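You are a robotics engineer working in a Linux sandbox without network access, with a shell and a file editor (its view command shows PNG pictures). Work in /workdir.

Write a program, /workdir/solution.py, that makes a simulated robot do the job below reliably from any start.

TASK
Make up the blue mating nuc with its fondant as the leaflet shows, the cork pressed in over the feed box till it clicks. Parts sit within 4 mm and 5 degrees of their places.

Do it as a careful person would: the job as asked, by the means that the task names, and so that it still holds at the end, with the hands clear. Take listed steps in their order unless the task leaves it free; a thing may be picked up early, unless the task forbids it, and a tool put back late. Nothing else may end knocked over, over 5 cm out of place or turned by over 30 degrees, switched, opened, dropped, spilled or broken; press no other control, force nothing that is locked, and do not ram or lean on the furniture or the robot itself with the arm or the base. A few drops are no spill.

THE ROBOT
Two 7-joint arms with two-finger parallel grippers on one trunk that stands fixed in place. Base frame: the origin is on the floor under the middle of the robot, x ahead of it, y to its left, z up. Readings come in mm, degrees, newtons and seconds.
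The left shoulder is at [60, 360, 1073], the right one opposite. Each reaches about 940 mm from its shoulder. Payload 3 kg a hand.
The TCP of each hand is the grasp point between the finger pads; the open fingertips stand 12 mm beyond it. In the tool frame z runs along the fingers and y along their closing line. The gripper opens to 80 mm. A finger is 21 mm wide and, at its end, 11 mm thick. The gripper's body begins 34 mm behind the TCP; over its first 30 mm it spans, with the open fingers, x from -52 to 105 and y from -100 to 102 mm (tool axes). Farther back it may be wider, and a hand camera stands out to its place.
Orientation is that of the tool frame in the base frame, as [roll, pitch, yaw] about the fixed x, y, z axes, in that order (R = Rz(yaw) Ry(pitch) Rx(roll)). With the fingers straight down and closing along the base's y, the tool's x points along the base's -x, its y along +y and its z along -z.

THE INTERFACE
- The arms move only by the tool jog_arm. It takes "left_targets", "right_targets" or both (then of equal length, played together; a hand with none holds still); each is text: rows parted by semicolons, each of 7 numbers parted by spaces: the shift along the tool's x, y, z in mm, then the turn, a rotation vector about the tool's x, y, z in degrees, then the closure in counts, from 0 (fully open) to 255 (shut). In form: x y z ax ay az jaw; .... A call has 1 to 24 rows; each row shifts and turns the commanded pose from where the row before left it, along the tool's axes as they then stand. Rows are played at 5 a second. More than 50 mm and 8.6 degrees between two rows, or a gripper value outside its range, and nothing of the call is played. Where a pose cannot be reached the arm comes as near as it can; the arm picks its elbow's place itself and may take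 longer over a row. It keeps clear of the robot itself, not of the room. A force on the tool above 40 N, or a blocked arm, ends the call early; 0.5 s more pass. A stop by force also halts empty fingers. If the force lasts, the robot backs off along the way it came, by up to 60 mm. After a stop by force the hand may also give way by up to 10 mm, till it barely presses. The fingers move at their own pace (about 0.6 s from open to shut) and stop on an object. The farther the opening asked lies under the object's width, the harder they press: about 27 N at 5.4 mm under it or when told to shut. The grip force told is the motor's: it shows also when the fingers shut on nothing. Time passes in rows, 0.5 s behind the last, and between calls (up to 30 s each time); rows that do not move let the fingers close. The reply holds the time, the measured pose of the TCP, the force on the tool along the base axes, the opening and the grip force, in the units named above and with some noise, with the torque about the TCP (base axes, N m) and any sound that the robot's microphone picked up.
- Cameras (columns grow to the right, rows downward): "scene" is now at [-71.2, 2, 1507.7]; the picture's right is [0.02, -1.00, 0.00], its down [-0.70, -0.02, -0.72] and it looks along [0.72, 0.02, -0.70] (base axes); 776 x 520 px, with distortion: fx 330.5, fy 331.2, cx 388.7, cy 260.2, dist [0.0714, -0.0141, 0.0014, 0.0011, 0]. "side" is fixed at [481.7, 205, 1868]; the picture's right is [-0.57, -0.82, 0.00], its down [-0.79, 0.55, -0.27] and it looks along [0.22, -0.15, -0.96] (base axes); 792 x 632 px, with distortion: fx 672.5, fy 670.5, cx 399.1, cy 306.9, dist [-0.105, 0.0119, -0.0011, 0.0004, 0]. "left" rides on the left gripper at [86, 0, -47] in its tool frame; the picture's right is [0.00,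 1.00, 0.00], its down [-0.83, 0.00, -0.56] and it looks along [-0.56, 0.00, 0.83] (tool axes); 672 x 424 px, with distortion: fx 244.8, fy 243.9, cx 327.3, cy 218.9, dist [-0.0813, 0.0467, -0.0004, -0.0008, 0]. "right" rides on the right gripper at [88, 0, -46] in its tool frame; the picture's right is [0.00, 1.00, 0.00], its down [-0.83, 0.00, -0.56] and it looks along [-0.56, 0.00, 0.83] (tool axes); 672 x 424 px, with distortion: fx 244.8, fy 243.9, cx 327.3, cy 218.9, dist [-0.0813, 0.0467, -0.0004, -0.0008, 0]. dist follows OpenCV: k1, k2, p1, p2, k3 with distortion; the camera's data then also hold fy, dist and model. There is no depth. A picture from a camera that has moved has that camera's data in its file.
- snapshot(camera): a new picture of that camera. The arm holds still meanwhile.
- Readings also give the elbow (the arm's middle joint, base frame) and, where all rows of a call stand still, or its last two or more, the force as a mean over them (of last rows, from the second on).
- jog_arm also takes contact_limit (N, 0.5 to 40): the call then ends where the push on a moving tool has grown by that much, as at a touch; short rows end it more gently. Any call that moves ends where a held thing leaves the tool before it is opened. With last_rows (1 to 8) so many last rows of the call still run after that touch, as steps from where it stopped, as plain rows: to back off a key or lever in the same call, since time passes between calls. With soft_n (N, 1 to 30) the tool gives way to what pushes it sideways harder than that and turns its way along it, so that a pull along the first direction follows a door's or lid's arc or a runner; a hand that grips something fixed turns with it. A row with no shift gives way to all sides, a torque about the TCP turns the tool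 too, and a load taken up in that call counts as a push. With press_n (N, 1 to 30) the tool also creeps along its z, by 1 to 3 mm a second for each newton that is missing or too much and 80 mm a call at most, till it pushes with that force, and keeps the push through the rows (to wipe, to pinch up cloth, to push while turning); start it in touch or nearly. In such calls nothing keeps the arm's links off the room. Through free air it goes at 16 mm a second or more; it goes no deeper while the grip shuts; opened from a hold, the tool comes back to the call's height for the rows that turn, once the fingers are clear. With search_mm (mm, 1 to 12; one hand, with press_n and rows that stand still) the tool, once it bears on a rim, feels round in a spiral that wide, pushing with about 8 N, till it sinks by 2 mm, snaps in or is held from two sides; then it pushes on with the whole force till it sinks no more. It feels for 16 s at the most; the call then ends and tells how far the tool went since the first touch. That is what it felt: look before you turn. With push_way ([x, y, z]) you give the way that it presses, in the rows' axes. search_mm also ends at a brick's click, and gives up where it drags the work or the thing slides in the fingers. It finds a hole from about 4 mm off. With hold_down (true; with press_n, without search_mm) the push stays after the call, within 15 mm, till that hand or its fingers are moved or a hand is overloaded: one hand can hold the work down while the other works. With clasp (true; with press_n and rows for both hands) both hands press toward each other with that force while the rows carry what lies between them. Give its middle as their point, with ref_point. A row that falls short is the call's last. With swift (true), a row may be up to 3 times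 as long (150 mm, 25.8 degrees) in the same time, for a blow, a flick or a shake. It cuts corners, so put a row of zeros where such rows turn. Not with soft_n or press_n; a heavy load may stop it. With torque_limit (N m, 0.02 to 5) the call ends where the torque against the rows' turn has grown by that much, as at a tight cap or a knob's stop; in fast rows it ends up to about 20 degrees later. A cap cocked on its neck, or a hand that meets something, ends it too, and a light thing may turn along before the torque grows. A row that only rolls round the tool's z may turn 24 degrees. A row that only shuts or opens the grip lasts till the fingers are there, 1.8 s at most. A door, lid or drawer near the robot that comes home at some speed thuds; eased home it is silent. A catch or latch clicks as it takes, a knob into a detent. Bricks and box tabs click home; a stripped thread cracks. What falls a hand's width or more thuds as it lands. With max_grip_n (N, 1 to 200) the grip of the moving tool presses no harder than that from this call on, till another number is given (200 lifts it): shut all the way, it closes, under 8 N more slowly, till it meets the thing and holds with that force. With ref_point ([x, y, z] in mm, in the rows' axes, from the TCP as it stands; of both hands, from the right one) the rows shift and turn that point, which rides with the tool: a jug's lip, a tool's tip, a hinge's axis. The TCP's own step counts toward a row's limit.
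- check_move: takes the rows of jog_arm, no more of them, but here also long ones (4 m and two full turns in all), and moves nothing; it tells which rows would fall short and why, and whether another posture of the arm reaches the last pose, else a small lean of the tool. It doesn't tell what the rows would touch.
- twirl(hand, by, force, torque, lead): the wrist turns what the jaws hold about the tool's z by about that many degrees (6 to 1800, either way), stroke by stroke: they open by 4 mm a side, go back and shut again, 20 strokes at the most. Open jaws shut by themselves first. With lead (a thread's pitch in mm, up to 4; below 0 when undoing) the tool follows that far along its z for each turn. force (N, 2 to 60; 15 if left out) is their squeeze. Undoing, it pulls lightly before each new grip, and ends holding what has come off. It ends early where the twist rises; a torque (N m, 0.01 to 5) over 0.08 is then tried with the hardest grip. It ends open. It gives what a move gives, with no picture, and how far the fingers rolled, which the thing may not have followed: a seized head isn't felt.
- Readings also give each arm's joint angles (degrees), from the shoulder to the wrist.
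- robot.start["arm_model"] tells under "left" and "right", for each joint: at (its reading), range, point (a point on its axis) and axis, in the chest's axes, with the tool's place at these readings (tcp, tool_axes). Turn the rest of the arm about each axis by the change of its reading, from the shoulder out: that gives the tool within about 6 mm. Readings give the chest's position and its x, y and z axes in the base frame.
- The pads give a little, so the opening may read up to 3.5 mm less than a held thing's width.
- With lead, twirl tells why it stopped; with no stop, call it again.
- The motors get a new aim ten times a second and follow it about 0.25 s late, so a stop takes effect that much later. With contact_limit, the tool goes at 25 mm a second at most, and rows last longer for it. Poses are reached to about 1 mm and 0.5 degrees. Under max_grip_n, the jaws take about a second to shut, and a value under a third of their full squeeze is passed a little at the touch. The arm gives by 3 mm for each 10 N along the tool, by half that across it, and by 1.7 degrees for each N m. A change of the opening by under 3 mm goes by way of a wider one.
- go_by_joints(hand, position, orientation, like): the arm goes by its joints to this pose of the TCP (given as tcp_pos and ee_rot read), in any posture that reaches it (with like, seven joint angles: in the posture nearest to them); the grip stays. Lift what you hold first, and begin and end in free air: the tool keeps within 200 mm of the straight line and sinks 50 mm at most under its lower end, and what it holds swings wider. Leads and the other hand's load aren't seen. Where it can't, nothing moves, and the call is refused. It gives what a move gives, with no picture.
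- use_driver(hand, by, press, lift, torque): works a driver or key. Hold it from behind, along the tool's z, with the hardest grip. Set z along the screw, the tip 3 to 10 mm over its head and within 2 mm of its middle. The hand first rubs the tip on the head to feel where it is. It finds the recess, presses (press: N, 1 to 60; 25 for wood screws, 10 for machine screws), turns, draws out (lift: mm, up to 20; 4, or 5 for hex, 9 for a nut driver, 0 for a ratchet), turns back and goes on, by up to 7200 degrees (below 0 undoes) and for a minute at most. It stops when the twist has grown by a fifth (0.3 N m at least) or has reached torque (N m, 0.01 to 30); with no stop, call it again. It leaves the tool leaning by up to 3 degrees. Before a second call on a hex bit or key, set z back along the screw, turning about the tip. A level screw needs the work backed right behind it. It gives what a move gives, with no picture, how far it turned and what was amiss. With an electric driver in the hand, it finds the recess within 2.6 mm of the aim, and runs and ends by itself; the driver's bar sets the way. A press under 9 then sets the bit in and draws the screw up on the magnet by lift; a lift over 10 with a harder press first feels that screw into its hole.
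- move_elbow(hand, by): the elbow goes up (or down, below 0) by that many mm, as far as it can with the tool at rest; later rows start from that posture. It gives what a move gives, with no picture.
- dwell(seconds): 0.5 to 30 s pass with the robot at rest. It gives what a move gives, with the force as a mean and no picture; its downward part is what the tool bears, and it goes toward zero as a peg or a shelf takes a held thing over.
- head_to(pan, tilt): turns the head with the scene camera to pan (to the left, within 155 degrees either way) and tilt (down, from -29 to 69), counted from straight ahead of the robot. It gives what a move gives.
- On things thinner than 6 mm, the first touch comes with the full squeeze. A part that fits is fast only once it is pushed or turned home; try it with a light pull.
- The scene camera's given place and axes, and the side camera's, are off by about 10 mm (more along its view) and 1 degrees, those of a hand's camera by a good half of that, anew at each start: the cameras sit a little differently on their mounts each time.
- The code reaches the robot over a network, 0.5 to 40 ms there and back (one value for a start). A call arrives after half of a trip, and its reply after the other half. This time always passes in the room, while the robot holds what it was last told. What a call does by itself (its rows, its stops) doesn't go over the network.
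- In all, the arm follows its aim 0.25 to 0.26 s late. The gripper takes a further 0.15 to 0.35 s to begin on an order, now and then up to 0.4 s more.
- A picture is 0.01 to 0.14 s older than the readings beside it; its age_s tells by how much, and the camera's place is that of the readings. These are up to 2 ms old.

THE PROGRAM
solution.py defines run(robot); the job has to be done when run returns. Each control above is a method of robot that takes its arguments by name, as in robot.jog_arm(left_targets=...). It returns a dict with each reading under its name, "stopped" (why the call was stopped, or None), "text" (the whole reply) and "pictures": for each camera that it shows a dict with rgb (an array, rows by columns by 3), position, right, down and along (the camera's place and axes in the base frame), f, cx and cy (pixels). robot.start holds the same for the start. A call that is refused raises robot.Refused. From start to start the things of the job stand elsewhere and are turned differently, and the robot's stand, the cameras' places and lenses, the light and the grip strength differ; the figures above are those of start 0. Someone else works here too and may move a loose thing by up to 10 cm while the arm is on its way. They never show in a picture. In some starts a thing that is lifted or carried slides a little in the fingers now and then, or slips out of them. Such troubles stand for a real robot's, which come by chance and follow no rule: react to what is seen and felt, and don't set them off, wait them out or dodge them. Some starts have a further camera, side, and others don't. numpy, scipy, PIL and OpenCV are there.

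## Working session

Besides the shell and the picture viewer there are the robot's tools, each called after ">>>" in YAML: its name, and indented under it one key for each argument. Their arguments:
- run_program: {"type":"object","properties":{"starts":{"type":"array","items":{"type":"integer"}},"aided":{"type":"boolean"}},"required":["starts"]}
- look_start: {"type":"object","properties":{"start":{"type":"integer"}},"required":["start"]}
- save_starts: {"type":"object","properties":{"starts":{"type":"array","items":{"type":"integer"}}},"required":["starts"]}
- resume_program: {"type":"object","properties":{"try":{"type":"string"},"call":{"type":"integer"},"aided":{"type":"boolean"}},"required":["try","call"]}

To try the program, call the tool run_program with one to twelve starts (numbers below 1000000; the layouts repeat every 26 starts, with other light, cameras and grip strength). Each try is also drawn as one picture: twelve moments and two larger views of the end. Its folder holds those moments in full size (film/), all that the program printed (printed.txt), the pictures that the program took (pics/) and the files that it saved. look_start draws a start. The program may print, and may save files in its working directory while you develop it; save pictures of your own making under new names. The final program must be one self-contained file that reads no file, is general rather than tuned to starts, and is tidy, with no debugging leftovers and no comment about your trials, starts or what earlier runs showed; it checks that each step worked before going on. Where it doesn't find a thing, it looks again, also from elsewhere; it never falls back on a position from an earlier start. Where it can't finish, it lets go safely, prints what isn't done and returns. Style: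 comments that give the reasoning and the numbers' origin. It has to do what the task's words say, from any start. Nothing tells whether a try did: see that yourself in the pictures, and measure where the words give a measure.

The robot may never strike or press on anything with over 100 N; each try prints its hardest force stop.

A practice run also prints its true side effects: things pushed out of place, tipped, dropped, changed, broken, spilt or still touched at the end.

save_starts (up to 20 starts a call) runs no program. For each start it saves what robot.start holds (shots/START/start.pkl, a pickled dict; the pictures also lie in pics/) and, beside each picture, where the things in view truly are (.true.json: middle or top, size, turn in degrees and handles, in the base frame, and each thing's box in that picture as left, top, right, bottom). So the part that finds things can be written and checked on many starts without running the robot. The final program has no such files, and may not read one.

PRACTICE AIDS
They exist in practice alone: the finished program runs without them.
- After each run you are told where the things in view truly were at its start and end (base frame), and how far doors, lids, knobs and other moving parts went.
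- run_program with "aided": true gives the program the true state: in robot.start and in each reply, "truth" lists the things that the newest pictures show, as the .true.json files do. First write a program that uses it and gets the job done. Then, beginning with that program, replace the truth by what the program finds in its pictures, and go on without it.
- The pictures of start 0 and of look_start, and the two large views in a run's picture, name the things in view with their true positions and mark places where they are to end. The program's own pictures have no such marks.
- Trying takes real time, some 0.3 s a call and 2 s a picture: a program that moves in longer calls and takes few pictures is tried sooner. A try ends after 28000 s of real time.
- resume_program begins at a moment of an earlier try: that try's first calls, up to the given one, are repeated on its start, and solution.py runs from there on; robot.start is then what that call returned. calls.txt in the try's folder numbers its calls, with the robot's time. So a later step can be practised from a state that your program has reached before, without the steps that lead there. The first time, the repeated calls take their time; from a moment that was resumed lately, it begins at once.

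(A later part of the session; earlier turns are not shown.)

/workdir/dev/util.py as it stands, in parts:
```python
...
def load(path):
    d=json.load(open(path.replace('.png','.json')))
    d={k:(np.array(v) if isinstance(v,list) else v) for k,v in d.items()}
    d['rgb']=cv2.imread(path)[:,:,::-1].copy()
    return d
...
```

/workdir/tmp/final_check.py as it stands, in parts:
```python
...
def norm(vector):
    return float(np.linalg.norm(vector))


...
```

>>> run_program:
  starts: [190,191,192,193,194,195,196,197,198,199,200,201]
  aided: false

```text
start 190: the program ran to its end; ended at 696 s after 388 calls; force stops 0; side effects: none; picture: runs/038_start190/film.png
truly, at the start (base frame, mm): mating nuc middle [658.0, -172.0, 800.0], turned -79.0 degrees; comb frame middle [641.0, 170.0, 811.0], turned -88.0 degrees; comb frame middle [643.0, 125.0, 811.0], turned -88.0 degrees; comb frame middle [644.0, 80.0, 811.0], turned -88.0 degrees; comb frame middle [646.0, 35.0, 811.0], turned -88.0 degrees; entrance gate middle [830.0, -86.0, 801.0], turned -84.0 degrees; queen excluder middle [836.0, -141.0, 799.0], turned -84.0 degrees; vent screen middle [842.0, -196.0, 780.0], turned -84.0 degrees; feed box middle [614.0, -469.0, 790.0], turned 171.0 degrees; fondant block middle [895.0, -285.0, 783.0], turned 68.0 degrees; fondant block middle [597.0, -591.0, 783.0], turned 140.0 degrees; inner cover middle [920.0, -483.0, 750.0], turned 12.0 degrees; nuc roof middle [831.0, 195.0, 769.0], turned 84.0 degrees; cork middle [726.0, -429.0, 750.0], turned 175.0 degrees; frame stand middle [643.0, 103.0, 796.0], turned -88.0 degrees
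truly, at the end (base frame, mm): mating nuc middle [659.0, -172.0, 800.0], turned -79.0 degrees; comb frame middle [645.0, -97.0, 812.0], turned 101.0 degrees; comb frame middle [652.0, -130.0, 812.0], turned 101.0 degrees; comb frame middle [657.0, -163.0, 812.0], turned 101.0 degrees; comb frame middle [664.0, -195.0, 812.0], turned 101.0 degrees; entrance gate middle [638.0, -72.0, 803.0], turned 101.0 degrees; queen excluder middle [668.0, -216.0, 805.0], turned 101.0 degrees; vent screen middle [683.0, -295.0, 824.0], turned 101.0 degrees; feed box middle [674.0, -252.0, 802.0], turned 101.0 degrees; fondant block middle [698.0, -247.0, 799.0], turned 101.0 degrees; fondant block middle [652.0, -256.0, 799.0], turned -79.0 degrees; inner cover middle [661.0, -184.0, 870.0], turned -79.0 degrees; nuc roof middle [662.0, -184.0, 880.0], turned 101.0 degrees; cork middle [674.0, -253.0, 869.0], turned 39.0 degrees; brown gift box right front ear middle [612.0, 724.0, 741.0], turned to -0.0 degrees (shut 90.0, open 0.0); brown gift box right inner wall middle [690.0, 653.0, 741.0], turned to -0.0 degrees (shut 90.0, open 0.0)
truly, parts that move: brown gift box right front ear turns from 90 (shut) to 0 (open) degrees: -0 at the start, -0 to -0 on the way, -0 at the end; brown gift box right inner wall turns from 90 (shut) to 0 (open) degrees: -0 at the start, -0 to -0 on the way, -0 at the end
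The nuc is made up.

start 191: the program ran to its end; ended at 692 s after 435 calls; force stops 0; side effects: none; picture: runs/038_start191/film.png
truly, at the start (base frame, mm): mating nuc middle [660.0, 92.0, 800.0], turned -90.0 degrees; comb frame middle [648.0, 413.0, 811.0], turned -96.0 degrees; comb frame middle [643.0, 369.0, 811.0], turned -96.0 degrees; comb frame middle [637.0, 324.0, 811.0], turned -96.0 degrees; comb frame middle [632.0, 279.0, 811.0], turned -96.0 degrees; entrance gate middle [808.0, 146.0, 801.0], turned -82.0 degrees; queen excluder middle [816.0, 91.0, 799.0], turned -82.0 degrees; vent screen middle [823.0, 36.0, 780.0], turned -82.0 degrees; feed box middle [622.0, -142.0, 790.0], turned 166.0 degrees; fondant block middle [629.0, -271.0, 783.0], turned -22.0 degrees; fondant block middle [706.0, -185.0, 783.0], turned 88.0 degrees; inner cover middle [845.0, -176.0, 750.0], turned -87.0 degrees; nuc roof middle [847.0, 338.0, 769.0], turned -98.0 degrees; cork middle [554.0, 28.0, 750.0], turned -87.0 degrees; frame stand middle [640.0, 346.0, 796.0], turned -96.0 degrees
truly, at the end (base frame, mm): mating nuc middle [659.0, 92.0, 800.0], turned -90.0 degrees; comb frame middle [660.0, 134.0, 812.0], turned 90.0 degrees; comb frame middle [660.0, 166.0, 812.0], turned 90.0 degrees; comb frame middle [659.0, 100.0, 812.0], turned 90.0 degrees; comb frame middle [659.0, 68.0, 812.0], turned -89.0 degrees; entrance gate middle [659.0, 194.0, 803.0], turned 90.0 degrees; queen excluder middle [658.0, 48.0, 805.0], turned 90.0 degrees; vent screen middle [659.0, -35.0, 824.0], turned -90.0 degrees; feed box middle [660.0, 9.0, 802.0], turned 90.0 degrees; fondant block middle [636.0, 11.0, 799.0], turned 90.0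 degrees; fondant block middle [683.0, 11.0, 799.0], turned 90.0 degrees; inner cover middle [659.0, 79.0, 870.0], turned -90.0 degrees; nuc roof middle [658.0, 80.0, 880.0], turned -90.0 degrees; cork middle [658.0, 9.0, 869.0], turned 23.0 degrees; comb honey pack middle [655.0, 770.0, 749.0], turned -85.0 degrees; brown gift box right inner wall middle [690.0, 903.0, 741.0], turned to -0.0 degrees (shut 90.0, open 0.0)
truly, parts that move: brown gift box right inner wall turns from 90 (shut) to 0 (open) degrees: -0 at the start, -0 to -0 on the way, -0 at the end
The nuc is made up.

start 192: the program ran to its end; ended at 747 s after 445 calls; force stops 0; side effects: none; picture: runs/038_start192/film.png
truly, at the start (base frame, mm): mating nuc middle [655.0, 115.0, 800.0], turned -93.0 degrees; comb frame middle [661.0, 439.0, 811.0], turned -96.0 degrees; comb frame middle [656.0, 394.0, 811.0], turned -96.0 degrees; comb frame middle [651.0, 350.0, 811.0], turned -96.0 degrees; comb frame middle [647.0, 305.0, 811.0], turned -96.0 degrees; entrance gate middle [832.0, 116.0, 801.0], turned -65.0 degrees; queen excluder middle [855.0, 66.0, 799.0], turned -65.0 degrees; vent screen middle [879.0, 16.0, 780.0], turned -65.0 degrees; feed box middle [634.0, -163.0, 790.0], turned -89.0 degrees; fondant block middle [768.0, -366.0, 783.0], turned 121.0 degrees; fondant block middle [591.0, -379.0, 783.0], turned 17.0 degrees; inner cover middle [814.0, -190.0, 750.0], turned -89.0 degrees; nuc roof middle [847.0, 344.0, 769.0], turned -89.0 degrees; cork middle [636.0, -305.0, 750.0], turned 47.0 degrees; frame stand middle [654.0, 372.0, 796.0], turned -96.0 degrees
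truly, at the end (base frame, mm): mating nuc middle [655.0, 114.0, 800.0], turned -92.0 degrees; comb frame middle [657.0, 157.0, 812.0], turned -92.0 degrees; comb frame middle [655.0, 123.0, 812.0], turned -92.0 degrees; comb frame middle [657.0, 189.0, 812.0], turned -92.0 degrees; comb frame middle [653.0, 91.0, 812.0], turned 88.0 degrees; entrance gate middle [658.0, 216.0, 803.0], turned 88.0 degrees; queen excluder middle [654.0, 71.0, 805.0], turned 88.0 degrees; vent screen middle [649.0, -12.0, 824.0], turned -92.0 degrees; feed box middle [651.0, 32.0, 802.0], turned -92.0 degrees; fondant block middle [675.0, 33.0, 799.0], turned -92.0 degrees; inner cover middle [655.0, 103.0, 870.0], turned -92.0 degrees; nuc roof middle [653.0, 101.0, 880.0], turned -92.0 degrees; cork middle [653.0, 33.0, 869.0], turned -46.0 degrees; comb honey pack middle [655.0, 770.0, 749.0], turned -85.0 degrees; frame stand middle [654.0, 372.0, 796.0], turned -96.0 degrees; brown gift box right inner wall middle [690.0, 903.0, 741.0], turned to -0.0 degrees (shut 90.0, open 0.0)
truly, parts that move: brown gift box right inner wall turns from 90 (shut) to 0 (open) degrees: -0 at the start, -0 to -0 on the way, -0 at the end
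The nuc is made up.

start 193: the program ran to its end; ended at 603 s after 392 calls; force stops 0; side effects: none; picture: runs/038_start193/film.png
truly, at the start (base frame, mm): mating nuc middle [629.0, -67.0, 800.0], turned -88.0 degrees; comb frame middle [630.0, 281.0, 811.0], turned -82.0 degrees; comb frame middle [636.0, 236.0, 811.0], turned -82.0 degrees; comb frame middle [643.0, 192.0, 811.0], turned -82.0 degrees; comb frame middle [649.0, 147.0, 811.0], turned -82.0 degrees; entrance gate middle [800.0, -45.0, 801.0], turned -95.0 degrees; queen excluder middle [795.0, -100.0, 799.0], turned -95.0 degrees; vent screen middle [790.0, -155.0, 780.0], turned -95.0 degrees; feed box middle [649.0, -268.0, 790.0], turned -91.0 degrees; fondant block middle [680.0, -360.0, 783.0], turned -28.0 degrees; fondant block middle [571.0, -414.0, 783.0], turned 118.0 degrees; inner cover middle [860.0, -398.0, 750.0], turned 62.0 degrees; nuc roof middle [833.0, 233.0, 769.0], turned -90.0 degrees; cork middle [667.0, -456.0, 750.0], turned 127.0 degrees; frame stand middle [640.0, 214.0, 796.0], turned -82.0 degrees; slotted block middle [795.0, -102.0, 753.0], turned -95.0 degrees
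truly, at the end (base frame, mm): mating nuc middle [629.0, -66.0, 800.0], turned -88.0 degrees; comb frame middle [631.0, -89.0, 812.0], turned -88.0 degrees; comb frame middle [628.0, -58.0, 812.0], turned 92.0 degrees; comb frame middle [626.0, 9.0, 812.0], turned -88.0 degrees; comb frame middle [627.0, -25.0, 812.0], turned 92.0 degrees; entrance gate middle [626.0, 35.0, 803.0], turned -88.0 degrees; queen excluder middle [631.0, -111.0, 805.0], turned -88.0 degrees; vent screen middle [634.0, -192.0, 824.0], turned 92.0 degrees; feed box middle [632.0, -148.0, 802.0], turned -87.0 degrees; fondant block middle [655.0, -146.0, 799.0], turned 92.0 degrees; fondant block middle [609.0, -149.0, 799.0], turned -88.0 degrees; inner cover middle [630.0, -78.0, 870.0], turned -88.0 degrees; nuc roof middle [629.0, -80.0, 880.0], turned -88.0 degrees; cork middle [633.0, -148.0, 869.0], turned -161.0 degrees; comb honey pack middle [655.0, 620.0, 749.0], turned -85.0 degrees; brown gift box right inner wall middle [690.0, 753.0, 741.0], turned to -0.0 degrees (shut 90.0, open 0.0)
truly, parts that move: brown gift box right inner wall turns from 90 (shut) to 0 (open) degrees: -0 at the start, -0 to -0 on the way, -0 at the end
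The nuc is made up.

start 194: the program ran to its end; ended at 626 s after 388 calls; force stops 0; side effects: none; picture: runs/038_start194/film.png
truly, at the start (base frame, mm): mating nuc middle [641.0, 37.0, 800.0], turned -88.0 degrees; comb frame middle [640.0, 366.0, 811.0], turned -87.0 degrees; comb frame middle [643.0, 321.0, 811.0], turned -87.0 degrees; comb frame middle [645.0, 276.0, 811.0], turned -87.0 degrees; comb frame middle [648.0, 231.0, 811.0], turned -87.0 degrees; entrance gate middle [789.0, 95.0, 801.0], turned -84.0 degrees; queen excluder middle [795.0, 40.0, 799.0], turned -84.0 degrees; vent screen middle [800.0, -16.0, 780.0], turned -84.0 degrees; feed box middle [643.0, -172.0, 790.0], turned 77.0 degrees; fondant block middle [623.0, -383.0, 783.0], turned 81.0 degrees; fondant block middle [751.0, -261.0, 783.0], turned 71.0 degrees; inner cover middle [883.0, -213.0, 750.0], turned -93.0 degrees; nuc roof middle [862.0, 323.0, 769.0], turned -92.0 degrees; cork middle [760.0, -132.0, 750.0], turned 39.0 degrees; frame stand middle [644.0, 298.0, 796.0], turned -87.0 degrees; slotted block middle [795.0, 38.0, 753.0], turned -84.0 degrees
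truly, at the end (base frame, mm): mating nuc middle [641.0, 37.0, 800.0], turned -88.0 degrees; comb frame middle [637.0, 111.0, 812.0], turned -88.0 degrees; comb frame middle [642.0, 13.0, 812.0], turned 93.0 degrees; comb frame middle [641.0, 46.0, 812.0], turned 92.0 degrees; comb frame middle [640.0, 79.0, 812.0], turned 92.0 degrees; entrance gate middle [636.0, 138.0, 803.0], turned 93.0 degrees; queen excluder middle [643.0, -8.0, 805.0], turned -88.0 degrees; vent screen middle [647.0, -90.0, 824.0], turned 92.0 degrees; feed box middle [644.0, -45.0, 802.0], turned 93.0 degrees; fondant block middle [668.0, -43.0, 799.0], turned 92.0 degrees; fondant block middle [619.0, -46.0, 799.0], turned 93.0 degrees; inner cover middle [642.0, 25.0, 870.0], turned -88.0 degrees; nuc roof middle [642.0, 23.0, 880.0], turned -87.0 degrees; cork middle [645.0, -45.0, 869.0], turned 62.0 degrees; comb honey pack middle [655.0, 720.0, 749.0], turned -85.0 degrees; brown gift box right inner wall middle [690.0, 853.0, 741.0], turned to -0.0 degrees (shut 90.0, open 0.0)
truly, parts that move: brown gift box right inner wall turns from 90 (shut) to 0 (open) degrees: -0 at the start, -0 to -0 on the way, -0 at the end
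The nuc is made up.

start 195: the program ran to its end; ended at 648 s after 412 calls; force stops 0; side effects: none; picture: runs/038_start195/film.png
truly, at the start (base frame, mm): mating nuc middle [659.0, 56.0, 800.0], turned -87.0 degrees; comb frame middle [625.0, 372.0, 811.0], turned -87.0 degrees; comb frame middle [628.0, 327.0, 811.0], turned -87.0 degrees; comb frame middle [630.0, 282.0, 811.0], turned -87.0 degrees; comb frame middle [633.0, 237.0, 811.0], turned -87.0 degrees; entrance gate middle [816.0, 82.0, 801.0], turned -95.0 degrees; queen excluder middle [812.0, 27.0, 799.0], turned -95.0 degrees; vent screen middle [807.0, -28.0, 780.0], turned -95.0 degrees; feed box middle [608.0, -164.0, 790.0], turned 31.0 degrees; fondant block middle [630.0, -345.0, 783.0], turned -16.0 degrees; fondant block middle [714.0, -228.0, 783.0], turned -63.0 degrees; inner cover middle [863.0, -238.0, 750.0], turned -102.0 degrees; nuc roof middle [852.0, 292.0, 769.0], turned -95.0 degrees; cork middle [730.0, -355.0, 750.0], turned 75.0 degrees; frame stand middle [629.0, 305.0, 796.0], turned -87.0 degrees; slotted block middle [811.0, 25.0, 753.0], turned -95.0 degrees
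truly, at the end (base frame, mm): mating nuc middle [659.0, 56.0, 800.0], turned -87.0 degrees; comb frame middle [655.0, 131.0, 812.0], turned -87.0 degrees; comb frame middle [657.0, 99.0, 812.0], turned 93.0 degrees; comb frame middle [660.0, 32.0, 812.0], turned 93.0 degrees; comb frame middle [658.0, 65.0, 812.0], turned 93.0 degrees; entrance gate middle [654.0, 158.0, 803.0], turned -87.0 degrees; queen excluder middle [661.0, 13.0, 805.0], turned -87.0 degrees; vent screen middle [666.0, -70.0, 824.0], turned -87.0 degrees; feed box middle [663.0, -24.0, 802.0], turned 93.0 degrees; fondant block middle [687.0, -24.0, 799.0], turned 93.0 degrees; fondant block middle [639.0, -25.0, 799.0], turned -86.0 degrees; inner cover middle [660.0, 44.0, 870.0], turned -87.0 degrees; nuc roof middle [660.0, 44.0, 880.0], turned -87.0 degrees; cork middle [664.0, -26.0, 869.0], turned -82.0 degrees; comb honey pack middle [655.0, 720.0, 749.0], turned -85.0 degrees; brown gift box right inner wall middle [690.0, 853.0, 741.0], turned to -0.0 degrees (shut 90.0, open 0.0)
truly, parts that move: brown gift box right inner wall turns from 90 (shut) to 0 (open) degrees: -0 at the start, -0 to -0 on the way, -0 at the end
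The nuc is made up.

start 196: the program ran to its end; ended at 730 s after 426 calls; force stops 0; side effects: none; picture: runs/038_start196/film.png
truly, at the start (base frame, mm): mating nuc middle [633.0, -73.0, 800.0], turned -89.0 degrees; comb frame middle [644.0, 283.0, 811.0], turned -97.0 degrees; comb frame middle [639.0, 238.0, 811.0], turned -97.0 degrees; comb frame middle [634.0, 194.0, 811.0], turned -97.0 degrees; comb frame middle [629.0, 149.0, 811.0], turned -97.0 degrees; entrance gate middle [845.0, -27.0, 801.0], turned -113.0 degrees; queen excluder middle [823.0, -78.0, 799.0], turned -113.0 degrees; vent screen middle [802.0, -130.0, 780.0], turned -113.0 degrees; feed box middle [609.0, -301.0, 790.0], turned -140.0 degrees; fondant block middle [570.0, -512.0, 783.0], turned 13.0 degrees; fondant block middle [778.0, -526.0, 783.0], turned 157.0 degrees; inner cover middle [833.0, -330.0, 750.0], turned -94.0 degrees; nuc roof middle [846.0, 315.0, 769.0], turned 76.0 degrees; cork middle [644.0, -476.0, 750.0], turned 81.0 degrees; frame stand middle [637.0, 216.0, 796.0], turned -97.0 degrees; slotted block middle [822.0, -80.0, 753.0], turned -113.0 degrees
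truly, at the end (base frame, mm): mating nuc middle [635.0, -72.0, 800.0], turned -88.0 degrees; comb frame middle [635.0, -97.0, 812.0], turned 92.0 degrees; comb frame middle [634.0, -63.0, 812.0], turned 92.0 degrees; comb frame middle [633.0, -30.0, 812.0], turned 92.0 degrees; comb frame middle [632.0, 2.0, 812.0], turned 92.0 degrees; entrance gate middle [632.0, 29.0, 803.0], turned -88.0 degrees; queen excluder middle [636.0, -116.0, 805.0], turned -88.0 degrees; vent screen middle [638.0, -198.0, 824.0], turned -88.0 degrees; feed box middle [637.0, -153.0, 802.0], turned -88.0 degrees; fondant block middle [612.0, -155.0, 799.0], turned 92.0 degrees; fondant block middle [661.0, -153.0, 799.0], turned -88.0 degrees; inner cover middle [634.0, -84.0, 870.0], turned -89.0 degrees; nuc roof middle [633.0, -83.0, 880.0], turned 92.0 degrees; cork middle [635.0, -154.0, 869.0], turned -26.0 degrees; comb honey pack middle [655.0, 620.0, 749.0], turned -85.0 degrees; brown gift box right inner wall middle [690.0, 753.0, 741.0], turned to -0.0 degrees (shut 90.0, open 0.0)
truly, parts that move: brown gift box right inner wall turns from 90 (shut) to 0 (open) degrees: -0 at the start, -0 to -0 on the way, -0 at the end
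The nuc is made up.

start 197: the program ran to its end; ended at 809 s after 470 calls; force stops 0; side effects: none; picture: runs/038_start197/film.png
truly, at the start (base frame, mm): mating nuc middle [646.0, 91.0, 800.0], turned -88.0 degrees; comb frame middle [647.0, 462.0, 811.0], turned -96.0 degrees; comb frame middle [642.0, 417.0, 811.0], turned -96.0 degrees; comb frame middle [637.0, 372.0, 811.0], turned -96.0 degrees; comb frame middle [632.0, 327.0, 811.0], turned -96.0 degrees; entrance gate middle [821.0, 130.0, 801.0], turned -83.0 degrees; queen excluder middle [827.0, 75.0, 799.0], turned -83.0 degrees; vent screen middle [834.0, 20.0, 780.0], turned -83.0 degrees; feed box middle [617.0, -117.0, 790.0], turned -95.0 degrees; fondant block middle [590.0, -209.0, 783.0], turned -178.0 degrees; fondant block middle [668.0, -282.0, 783.0], turned 179.0 degrees; inner cover middle [820.0, -218.0, 750.0], turned -105.0 degrees; nuc roof middle [841.0, 370.0, 769.0], turned -87.0 degrees; cork middle [598.0, -327.0, 750.0], turned 167.0 degrees; frame stand middle [640.0, 394.0, 796.0], turned -96.0 degrees
truly, at the end (base frame, mm): mating nuc middle [646.0, 90.0, 800.0], turned -89.0 degrees; comb frame middle [646.0, 99.0, 812.0], turned -89.0 degrees; comb frame middle [644.0, 131.0, 812.0], turned -88.0 degrees; comb frame middle [645.0, 165.0, 812.0], turned -88.0 degrees; comb frame middle [647.0, 66.0, 812.0], turned 91.0 degrees; entrance gate middle [643.0, 192.0, 803.0], turned -89.0 degrees; queen excluder middle [647.0, 47.0, 805.0], turned 91.0 degrees; vent screen middle [648.0, -36.0, 824.0], turned -89.0 degrees; feed box middle [648.0, 8.0, 802.0], turned 91.0 degrees; fondant block middle [672.0, 10.0, 799.0], turned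 91.0 degrees; fondant block middle [624.0, 9.0, 799.0], turned -89.0 degrees; inner cover middle [646.0, 79.0, 870.0], turned -89.0 degrees; nuc roof middle [646.0, 78.0, 880.0], turned -89.0 degrees; cork middle [648.0, 9.0, 869.0], turned 115.0 degrees; comb honey pack middle [655.0, 770.0, 749.0], turned -85.0 degrees; frame stand middle [640.0, 394.0, 796.0], turned -96.0 degrees
The nuc is made up.

start 198: the program ran to its end; ended at 651 s after 397 calls; force stops 0; side effects: none; picture: runs/038_start198/film.png
truly, at the start (base frame, mm): mating nuc middle [649.0, 66.0, 800.0], turned -89.0 degrees; comb frame middle [657.0, 423.0, 811.0], turned -88.0 degrees; comb frame middle [659.0, 378.0, 811.0], turned -88.0 degrees; comb frame middle [660.0, 333.0, 811.0], turned -88.0 degrees; comb frame middle [662.0, 288.0, 811.0], turned -88.0 degrees; entrance gate middle [827.0, 95.0, 801.0], turned -86.0 degrees; queen excluder middle [831.0, 40.0, 799.0], turned -86.0 degrees; vent screen middle [835.0, -16.0, 780.0], turned -86.0 degrees; feed box middle [597.0, -184.0, 790.0], turned -97.0 degrees; fondant block middle [599.0, -287.0, 783.0], turned -41.0 degrees; fondant block middle [705.0, -183.0, 783.0], turned 64.0 degrees; inner cover middle [839.0, -257.0, 750.0], turned -87.0 degrees; nuc roof middle [838.0, 291.0, 769.0], turned -88.0 degrees; cork middle [719.0, -338.0, 750.0], turned -145.0 degrees; frame stand middle [660.0, 356.0, 796.0], turned -88.0 degrees; slotted block middle [831.0, 38.0, 753.0], turned -86.0 degrees
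truly, at the end (base frame, mm): mating nuc middle [649.0, 66.0, 800.0], turned -89.0 degrees; comb frame middle [649.0, 75.0, 812.0], turned 91.0 degrees; comb frame middle [649.0, 107.0, 812.0], turned 91.0 degrees; comb frame middle [647.0, 141.0, 812.0], turned -90.0 degrees; comb frame middle [649.0, 42.0, 812.0], turned 91.0 degrees; entrance gate middle [649.0, 168.0, 803.0], turned 91.0 degrees; queen excluder middle [651.0, 23.0, 805.0], turned -89.0 degrees; vent screen middle [651.0, -60.0, 824.0], turned 91.0 degrees; feed box middle [651.0, -15.0, 802.0], turned 91.0 degrees; fondant block middle [627.0, -14.0, 799.0], turned 91.0 degrees; fondant block middle [673.0, -15.0, 799.0], turned 91.0 degrees; inner cover middle [650.0, 54.0, 870.0], turned -89.0 degrees; nuc roof middle [650.0, 54.0, 880.0], turned -89.0 degrees; cork middle [651.0, -16.0, 869.0], turned -43.0 degrees; comb honey pack middle [655.0, 720.0, 749.0], turned -85.0 degrees; brown gift box right inner wall middle [690.0, 853.0, 741.0], turned to -0.0 degrees (shut 90.0, open 0.0)
truly, parts that move: brown gift box right inner wall turns from 90 (shut) to 0 (open) degrees: -0 at the start, -0 to -0 on the way, -0 at the end
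The nuc is made up.

start 199: the program ran to its end; ended at 688 s after 416 calls; force stops 0; side effects: none; picture: runs/038_start199/film.png
truly, at the start (base frame, mm): mating nuc middle [628.0, 28.0, 800.0], turned -80.0 degrees; comb frame middle [643.0, 379.0, 811.0], turned -96.0 degrees; comb frame middle [638.0, 334.0, 811.0], turned -96.0 degrees; comb frame middle [633.0, 290.0, 811.0], turned -96.0 degrees; comb frame middle [628.0, 245.0, 811.0], turned -96.0 degrees; entrance gate middle [811.0, 70.0, 801.0], turned -101.0 degrees; queen excluder middle [800.0, 16.0, 799.0], turned -101.0 degrees; vent screen middle [789.0, -38.0, 780.0], turned -101.0 degrees; feed box middle [665.0, -197.0, 790.0], turned -100.0 degrees; fondant block middle [693.0, -308.0, 783.0], turned -101.0 degrees; fondant block middle [783.0, -420.0, 783.0], turned 169.0 degrees; inner cover middle [836.0, -222.0, 750.0], turned -88.0 degrees; nuc roof middle [826.0, 274.0, 769.0], turned -94.0 degrees; cork middle [686.0, -428.0, 750.0], turned 38.0 degrees; frame stand middle [635.0, 312.0, 796.0], turned -96.0 degrees; slotted block middle [800.0, 14.0, 753.0], turned -101.0 degrees
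truly, at the end (base frame, mm): mating nuc middle [628.0, 28.0, 800.0], turned -80.0 degrees; comb frame middle [615.0, 101.0, 812.0], turned -79.0 degrees; comb frame middle [620.0, 68.0, 812.0], turned -80.0 degrees; comb frame middle [627.0, 36.0, 812.0], turned 100.0 degrees; comb frame middle [633.0, 4.0, 812.0], turned 101.0 degrees; entrance gate middle [610.0, 128.0, 803.0], turned 100.0 degrees; queen excluder middle [636.0, -16.0, 805.0], turned -80.0 degrees; vent screen middle [651.0, -96.0, 824.0], turned -80.0 degrees; feed box middle [644.0, -52.0, 802.0], turned -80.0 degrees; fondant block middle [665.0, -47.0, 799.0], turned -79.0 degrees; fondant block middle [620.0, -57.0, 799.0], turned -80.0 degrees; inner cover middle [630.0, 16.0, 870.0], turned -80.0 degrees; nuc roof middle [630.0, 15.0, 880.0], turned -80.0 degrees; cork middle [642.0, -53.0, 869.0], turned -62.0 degrees; comb honey pack middle [655.0, 720.0, 749.0], turned -85.0 degrees; brown gift box right inner wall middle [690.0, 853.0, 741.0], turned to -0.0 degrees (shut 90.0, open 0.0)
truly, parts that move: brown gift box right inner wall turns from 90 (shut) to 0 (open) degrees: -0 at the start, -0 to -0 on the way, -0 at the end
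The nuc is made up.

start 200: the program ran to its end; ended at 682 s after 423 calls; force stops 0; side effects: none; picture: runs/038_start200/film.png
truly, at the start (base frame, mm): mating nuc middle [660.0, 33.0, 800.0], turned -87.0 degrees; comb frame middle [644.0, 365.0, 811.0], turned -95.0 degrees; comb frame middle [640.0, 320.0, 811.0], turned -95.0 degrees; comb frame middle [635.0, 275.0, 811.0], turned -95.0 degrees; comb frame middle [631.0, 230.0, 811.0], turned -95.0 degrees; entrance gate middle [887.0, 91.0, 801.0], turned -109.0 degrees; queen excluder middle [869.0, 39.0, 799.0], turned -109.0 degrees; vent screen middle [851.0, -14.0, 780.0], turned -109.0 degrees; feed box middle [674.0, -185.0, 790.0], turned -94.0 degrees; fondant block middle [649.0, -272.0, 783.0], turned -177.0 degrees; fondant block middle [657.0, -445.0, 783.0], turned 55.0 degrees; inner cover middle [849.0, -235.0, 750.0], turned -79.0 degrees; nuc roof middle [848.0, 291.0, 769.0], turned -94.0 degrees; cork middle [639.0, -342.0, 750.0], turned -177.0 degrees; frame stand middle [637.0, 298.0, 796.0], turned -95.0 degrees; slotted block middle [869.0, 37.0, 753.0], turned -109.0 degrees
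truly, at the end (base frame, mm): mating nuc middle [660.0, 33.0, 800.0], turned -87.0 degrees; comb frame middle [657.0, 109.0, 812.0], turned 93.0 degrees; comb frame middle [662.0, 9.0, 812.0], turned 93.0 degrees; comb frame middle [661.0, 43.0, 812.0], turned 93.0 degrees; comb frame middle [658.0, 75.0, 812.0], turned 92.0 degrees; entrance gate middle [655.0, 136.0, 803.0], turned -87.0 degrees; queen excluder middle [663.0, -11.0, 805.0], turned -87.0 degrees; vent screen middle [666.0, -93.0, 824.0], turned -87.0 degrees; feed box middle [665.0, -48.0, 802.0], turned 93.0 degrees; fondant block middle [689.0, -46.0, 799.0], turned -87.0 degrees; fondant block middle [641.0, -50.0, 799.0], turned 92.0 degrees; inner cover middle [661.0, 21.0, 870.0], turned -87.0 degrees; nuc roof middle [661.0, 21.0, 880.0], turned -87.0 degrees; cork middle [665.0, -49.0, 869.0], turned -44.0 degrees; comb honey pack middle [655.0, 720.0, 749.0], turned -85.0 degrees; brown gift box right inner wall middle [690.0, 853.0, 741.0], turned to -0.0 degrees (shut 90.0, open 0.0)
truly, parts that move: brown gift box right inner wall turns from 90 (shut) to 0 (open) degrees: -0 at the start, -0 to -0 on the way, -0 at the end
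The nuc is made up.

start 201: the program ran to its end; ended at 639 s after 409 calls; force stops 0; side effects: none; picture: runs/038_start201/film.png
truly, at the start (base frame, mm): mating nuc middle [661.0, 53.0, 800.0], turned -88.0 degrees; comb frame middle [650.0, 416.0, 811.0], turned -100.0 degrees; comb frame middle [643.0, 372.0, 811.0], turned -100.0 degrees; comb frame middle [635.0, 328.0, 811.0], turned -100.0 degrees; comb frame middle [627.0, 283.0, 811.0], turned -100.0 degrees; entrance gate middle [819.0, 60.0, 801.0], turned -89.0 degrees; queen excluder middle [821.0, 5.0, 799.0], turned -89.0 degrees; vent screen middle [822.0, -51.0, 780.0], turned -89.0 degrees; feed box middle [615.0, -162.0, 790.0], turned -104.0 degrees; fondant block middle [661.0, -257.0, 783.0], turned 14.0 degrees; fondant block middle [675.0, -383.0, 783.0], turned -28.0 degrees; inner cover middle [823.0, -273.0, 750.0], turned -92.0 degrees; nuc roof middle [844.0, 259.0, 769.0], turned -88.0 degrees; cork middle [597.0, -352.0, 750.0], turned 78.0 degrees; frame stand middle [639.0, 350.0, 796.0], turned -100.0 degrees
truly, at the end (base frame, mm): mating nuc middle [660.0, 53.0, 800.0], turned -88.0 degrees; comb frame middle [658.0, 129.0, 812.0], turned -87.0 degrees; comb frame middle [658.0, 96.0, 812.0], turned -88.0 degrees; comb frame middle [661.0, 62.0, 812.0], turned 92.0 degrees; comb frame middle [662.0, 29.0, 812.0], turned -88.0 degrees; entrance gate middle [656.0, 156.0, 803.0], turned -88.0 degrees; queen excluder middle [661.0, 10.0, 805.0], turned -88.0 degrees; vent screen middle [667.0, -72.0, 824.0], turned -88.0 degrees; feed box middle [663.0, -28.0, 802.0], turned -88.0 degrees; fondant block middle [641.0, -29.0, 799.0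], turned 92.0 degrees; fondant block middle [688.0, -26.0, 799.0], turned 92.0 degrees; inner cover middle [661.0, 41.0, 870.0], turned -88.0 degrees; nuc roof middle [660.0, 40.0, 880.0], turned -88.0 degrees; cork middle [664.0, -29.0, 869.0], turned -129.0 degrees; comb honey pack middle [655.0, 720.0, 749.0], turned -85.0 degrees; brown gift box right inner wall middle [690.0, 853.0, 741.0], turned to -0.0 degrees (shut 90.0, open 0.0)
truly, parts that move: brown gift box right inner wall turns from 90 (shut) to 0 (open) degrees: -0 at the start, -0 to -0 on the way, -0 at the end
The nuc is made up.
```

```bash
cd /workdir && ls runs/038_start192 runs/038_start192/film && ls runs/038_start192/pics | wc -l && ls runs/038_start192/pics | tail -8 && cat dev/stats.py | head -40; grep -c . runs/038_start192/calls.txt; tail -3 runs/038_start192/calls.txt | cut -c1-200
```

```text
runs/038_start192:
calls.txt
film
film.png
pics
printed.txt
solution.py

runs/038_start192/film:
00_0s.png
01_23s.png
02_80s.png
03_103s.png
04_131s.png
05_185s.png
06_233s.png
07_323s.png
08_399s.png
09_493s.png
10_687s.png
11_747s.png
242
480_left.json
480_left.png
481_right.json
481_right.png
491_left.json
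491_left.png
492_right.json
492_right.png
import sys,glob,re,collections,numpy as np
np.set_printoptions(precision=1,suppress=True,linewidth=200)
H=collections.defaultdict(list);T=collections.defaultdict(list)
for f in sorted(sum((glob.glob(f'runs/{p}*/log.txt') for p in sys.argv[1:]),[])):
    name=None;n=0;k=0
    for l in open(f):
        if l.startswith('STEP'):
            name=l[5:].split(' t ')[0]
            if name=='queen excluder': k+=1; name+=str(k)
        if l.startswith(' grip'): T[name].append(0)
        if l.startswith(' held'):
            T[name][-1]+=1
            if T[name][-1]==1: H[name].append(np.array(re.search(r'\[(.*)\]',l).group(1).split(),float))
for n in H:
    h=np.array(H[n]);print(n.ljust(16),'mean',h.mean(0),'sd',h.std(0),'tries',dict(sorted(collections.Counter(T[n]).items())))
445
443 739.2 s snapshot
444 743.2 s jog_arm
445 746.7 s jog_arm
```

View /workdir/runs/038_start192/film.png

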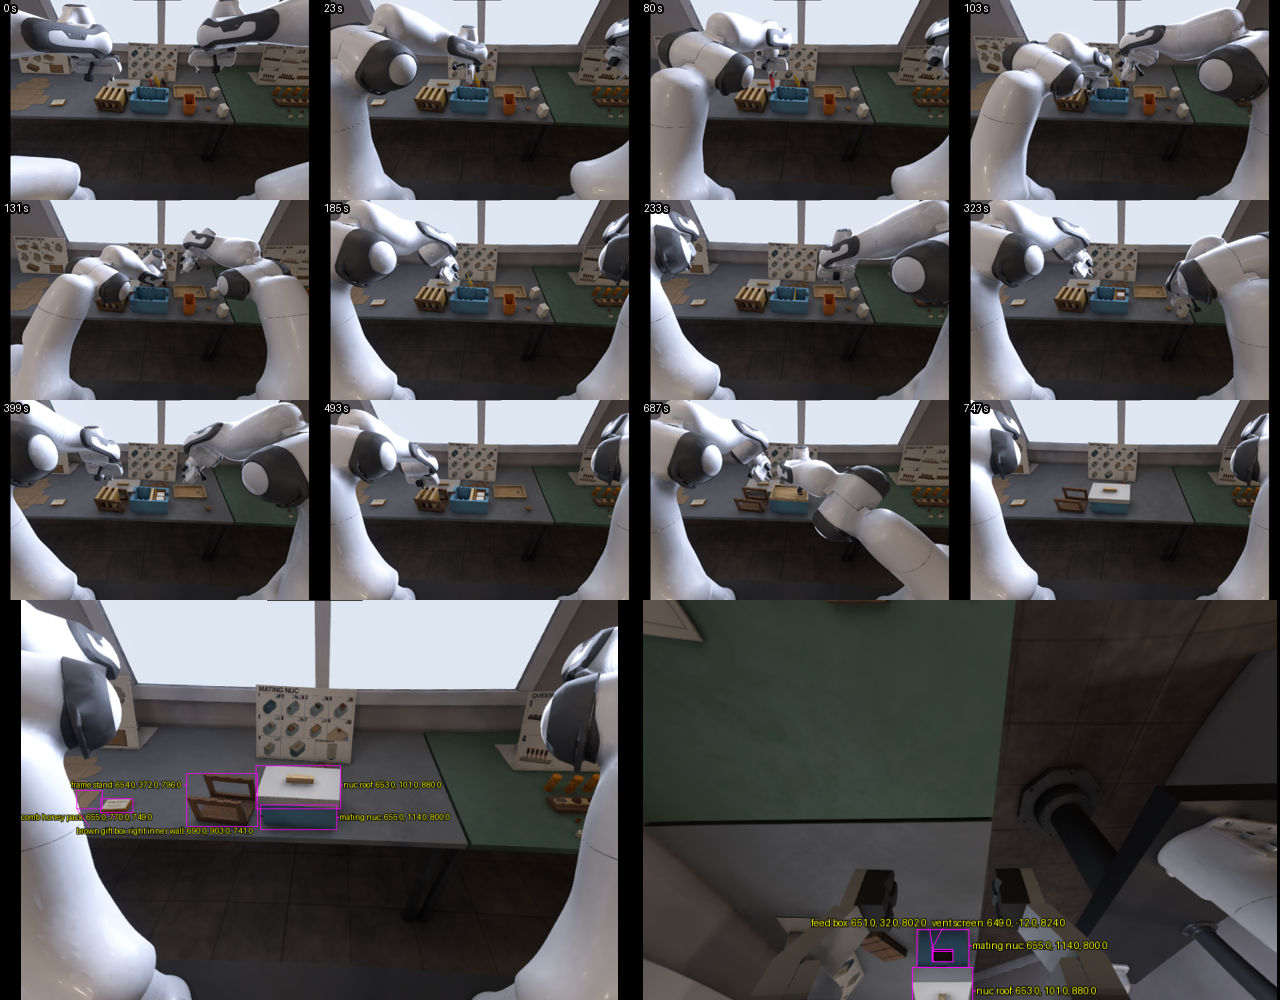

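```bash
cd /workdir && cat > tmp/meas38.py <<'E'
import numpy as np
# end poses as reported: nuc | 4 frames | gate | excluder | vent | feed box | fondants | cover | roof | cork  (x,y,z,yaw)
D={
190:"659 -172 800 -79|645 -97 812 101;652 -130 812 101;657 -163 812 101;664 -195 812 101|638 -72 803 101|668 -216 805 101|683 -295 824 101|674 -252 802 101|698 -247 799 101;652 -256 799 -79|661 -184 870 -79|662 -184 880 101|674 -253 869 0",
191:"659 92 800 -90|660 134 812 90;660 166 812 90;659 100 812 90;659 68 812 -89|659 194 803 90|658 48 805 90|659 -35 824 -90|660 9 802 90|636 11 799 90;683 11 799 90|659 79 870 -90|658 80 880 -90|658 9 869 0",
192:"655 114 800 -92|657 157 812 -92;655 123 812 -92;657 189 812 -92;653 91 812 88|658 216 803 88|654 71 805 88|649 -12 824 -92|651 32 802 -92|675 33 799 -92|655 103 870 -92|653 101 880 -92|653 33 869 0",
193:"629 -66 800 -88|631 -89 812 -88;628 -58 812 92;626 9 812 -88;627 -25 812 92|626 35 803 -88|631 -111 805 -88|634 -192 824 92|632 -148 802 -87|655 -146 799 92;609 -149 799 -88|630 -78 870 -88|629 -80 880 -88|633 -148 869 0",
194:"641 37 800 -88|637 111 812 -88;642 13 812 93;641 46 812 92;640 79 812 92|636 138 803 93|643 -8 805 -88|647 -90 824 92|644 -45 802 93|668 -43 799 92;619 -46 799 93|642 25 870 -88|642 23 880 -87|645 -45 869 0",
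195:"659 56 800 -87|655 131 812 -87;657 99 812 93;660 32 812 93;658 65 812 93|654 158 803 -87|661 13 805 -87|666 -70 824 -87|663 -24 802 93|687 -24 799 93;639 -25 799 -86|660 44 870 -87|660 44 880 -87|664 -26 869 0",
196:"635 -72 800 -88|635 -97 812 92;634 -63 812 92;633 -30 812 92;632 2 812 92|632 29 803 -88|636 -116 805 -88|638 -198 824 -88|637 -153 802 -88|612 -155 799 92;661 -153 799 -88|634 -84 870 -89|633 -83 880 92|635 -154 869 0",
197:"646 90 800 -89|646 99 812 -89;644 131 812 -88;645 165 812 -88;647 66 812 91|643 192 803 -89|647 47 805 91|648 -36 824 -89|648 8 802 91|672 10 799 91;624 9 799 -89|646 79 870 -89|646 78 880 -89|648 9 869 0",
198:"649 66 800 -89|649 75 812 91;649 107 812 91;647 141 812 -90;649 42 812 91|649 168 803 91|651 23 805 -89|651 -60 824 91|651 -15 802 91|627 -14 799 91;673 -15 799 91|650 54 870 -89|650 54 880 -89|651 -16 869 0",
199:"628 28 800 -80|615 101 812 -79;620 68 812 -80;627 36 812 100;633 4 812 101|610 128 803 100|636 -16 805 -80|651 -96 824 -80|644 -52 802 -80|665 -47 799 -79;620 -57 799 -80|630 16 870 -80|630 15 880 -80|642 -53 869 0",
200:"660 33 800 -87|657 109 812 93;662 9 812 93;661 43 812 93;658 75 812 92|655 136 803 -87|663 -11 805 -87|666 -93 824 -87|665 -48 802 93|689 -46 799 -87;641 -50 799 92|661 21 870 -87|661 21 880 -87|665 -49 869 0",
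201:"660 53 800 -88|658 129 812 -87;658 96 812 -88;661 62 812 92;662 29 812 -88|656 156 803 -88|661 10 805 -88|667 -72 824 -88|663 -28 802 -88|641 -29 799 92;688 -26 799 92|661 41 870 -88|660 40 880 -88|664 -29 869 0"}
names='frame gate excluder vent feedbox fondant cover roof cork'.split()
seats=[[(x,0,812) for x in(-87,-54,-21,12)],[(-114,0,803)],[(32.2,0,805)],[(114,0,824)],[(69.7,0,802)],[(69.7,y,799) for y in(-23.5,23.5)],[(0,0,870)],[(0,0,880)],[(70,0,869)]]
for s,t in D.items():
    g=[[np.array(p.split(),float) for p in q.split(';')] for q in t.split('|')]
    n=g[0][0];a=np.radians(n[3]);R=np.array([[np.cos(a),-np.sin(a)],[np.sin(a),np.cos(a)]]);o=n[:2]+R@[12,0]
    out=[];ang=0
    for nm,ps,ss in zip(names,g[1:],seats):
        d=[min(np.linalg.norm(np.r_[R.T@(p[:2]-o),p[2]]-q) for q in ss) for p in ps]
        if nm!='cork': ang=max(ang,*[abs((p[3]-n[3]+90)%180-90) for p in ps])
        out.append(f'{nm} {max(d):.1f}')
    print(s,' '.join(out),'| worst turn',ang)
E
python3 tmp/meas38.py
python3 - <<'E'
import glob,json,numpy as np,cv2
fs=sorted(glob.glob('/workdir/runs/038_start192/pics/*.json'))
sel=[]
for f in fs:
    j=json.load(open(f)); p=np.array(j['position']); al=np.array(j['along'])
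    hit=p+al*(842-p[2])/al[2]
    sel.append((f,np.round(p),np.round(hit)))
for s in sel[-45:]: print(s[0][-14:],s[1],s[2])
E
```

```text
190 frame 1.4 gate 1.5 excluder 0.8 vent 0.7 feedbox 0.6 fondant 0.8 cover 0.4 roof 0.7 cork 0.8 | worst turn 0
191 frame 1.4 gate 0.0 excluder 1.0 vent 1.0 feedbox 1.6 fondant 0.9 cover 1.0 roof 1.0 cork 1.4 | worst turn 1.0
192 frame 1.5 gate 0.6 excluder 1.3 vent 1.6 feedbox 1.2 fondant 1.6 cover 1.1 roof 1.9 cork 1.3 | worst turn 0
193 frame 1.5 gate 1.1 excluder 0.9 vent 0.6 feedbox 0.4 fondant 0.9 cover 0.6 roof 2.1 cork 1.1 | worst turn 1.0
194 frame 1.7 gate 1.7 excluder 0.9 vent 1.9 feedbox 0.4 fondant 1.5 cover 0.6 roof 2.1 cork 1.1 | worst turn 1.0
195 frame 1.1 gate 0.4 excluder 1.2 vent 0.4 feedbox 1.6 fondant 2.0 cover 0.4 roof 0.4 cork 0.7 | worst turn 1.0
196 frame 1.3 gate 1.1 excluder 0.6 vent 1.4 feedbox 1.1 fondant 2.4 cover 1.4 roof 2.6 cork 2.9 | worst turn 1.0
197 frame 1.6 gate 1.2 excluder 1.2 vent 0.2 feedbox 0.7 fondant 1.7 cover 1.0 roof 0.2 cork 1.1 | worst turn 1.0
198 frame 1.2 gate 1.8 excluder 1.7 vent 0.2 feedbox 0.9 fondant 2.1 cover 0.8 roof 0.8 cork 0.6 | worst turn 1.0
199 frame 1.5 gate 0.5 excluder 0.6 vent 1.1 feedbox 1.9 fondant 1.4 cover 0.2 roof 1.2 cork 0.3 | worst turn 1.0
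200 frame 1.8 gate 1.2 excluder 0.7 vent 0.6 feedbox 0.9 fondant 1.9 cover 0.4 roof 0.4 cork 0.7 | worst turn 1.0
201 frame 1.3 gate 1.1 excluder 1.3 vent 2.8 feedbox 0.7 fondant 2.5 cover 0.6 roof 1.1 cork 1.1 | worst turn 1.0
/302_left.json [ 655.  489. 1041.] [669. 355. 842.]
/304_left.json [ 585.  402. 1042.] [719. 416. 842.]
/307_left.json [ 740.  385. 1036.] [609. 395. 842.]
/310_left.json [742. 384. 950.] [668. 389. 842.]
/317_left.json [ 744.  119. 1019.] [623. 123. 842.]
318_right.json [ 642. -169. 1003.] [657. 164. 842.]
/333_left.json [742. 120. 980.] [649. 120. 842.]
334_right.json [ 642. -169. 1003.] [656. 163. 842.]
/337_left.json [ 578.  450. 1049.] [670. 440. 842.]
/341_left.json [ 697.  279. 1202.] [695. 279. 842.]
345_right.json [ 699. -278. 1200.] [ 696. -277.  842.]
/349_left.json [ 567.  448. 1017.] [738. 430. 842.]
/351_left.json [567. 446. 932.] [655. 436. 842.]
/358_left.json [ 562.  158. 1004.] [720. 151. 842.]
359_right.json [ 644. -136. 1000.] [656. 191. 842.]
/367_left.json [564. 160. 965.] [684. 155. 842.]
368_right.json [ 644. -136. 1000.] [655. 191. 842.]
/371_left.json [ 560.  359. 1019.] [732. 341. 842.]
/373_left.json [557. 359. 933.] [646. 350. 842.]
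/382_left.json [ 561.  193. 1006.] [721. 187. 842.]
383_right.json [ 646. -103. 1001.] [657. 226. 842.]
/397_left.json [563. 191. 967.] [685. 188. 842.]
398_right.json [ 646. -103. 1001.] [657. 226. 842.]
400_right.json [ 751. -277.  963.] [ 751. -194.  842.]
402_right.json [ 748. -278.  852.] [ 748. -272.  842.]
410_right.json [583.  17. 947.] [586.  88. 842.]
/411_left.json [670. 397. 956.] [661. 165. 842.]
419_right.json [586.  18. 988.] [590. 118. 842.]
/420_left.json [670. 397. 956.] [661. 165. 842.]
423_right.json [ 639. -392.  985.] [ 638. -295.  842.]
425_right.json [ 637. -390.  853.] [ 637. -383.  842.]
437_right.json [569.  39. 951.] [644.  37. 842.]
/438_left.json [666. 326. 982.] [656.  40. 842.]
447_right.json [566.  37. 989.] [666.  34. 842.]
/448_left.json [666. 326. 982.] [655.  41. 842.]
462_right.json [ 569.   36. 1000.] [678.  32. 842.]
/463_left.json [664. 322. 979.] [653.  42. 842.]
464_right.json [ 569.   36. 1000.] [678.  32. 842.]
/465_left.json [664. 322. 979.] [654.  42. 842.]
/467_left.json [ 843.  430. 1011.] [844. 315. 842.]
/469_left.json [846. 429. 880.] [847. 402. 842.]
/480_left.json [ 660.  187. 1002.] [657.  78. 842.]
481_right.json [ 638. -190.  983.] [650. 106. 842.]
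/491_left.json [ 655.  185. 1006.] [653.  74. 842.]
492_right.json [ 638. -191.  984.] [650. 106. 842.]
```

```bash
cd /workdir && python3 - <<'E'
import cv2,numpy as np
ims=[cv2.imread(f'runs/038_start192/pics/{n}.png') for n in('398_right','345_right')]
a=cv2.resize(ims[0][120:400,180:520],None,fx=3,fy=3,interpolation=cv2.INTER_CUBIC)
cv2.imwrite('tmp/a.png',a)
E
```

```text
(no output)
```

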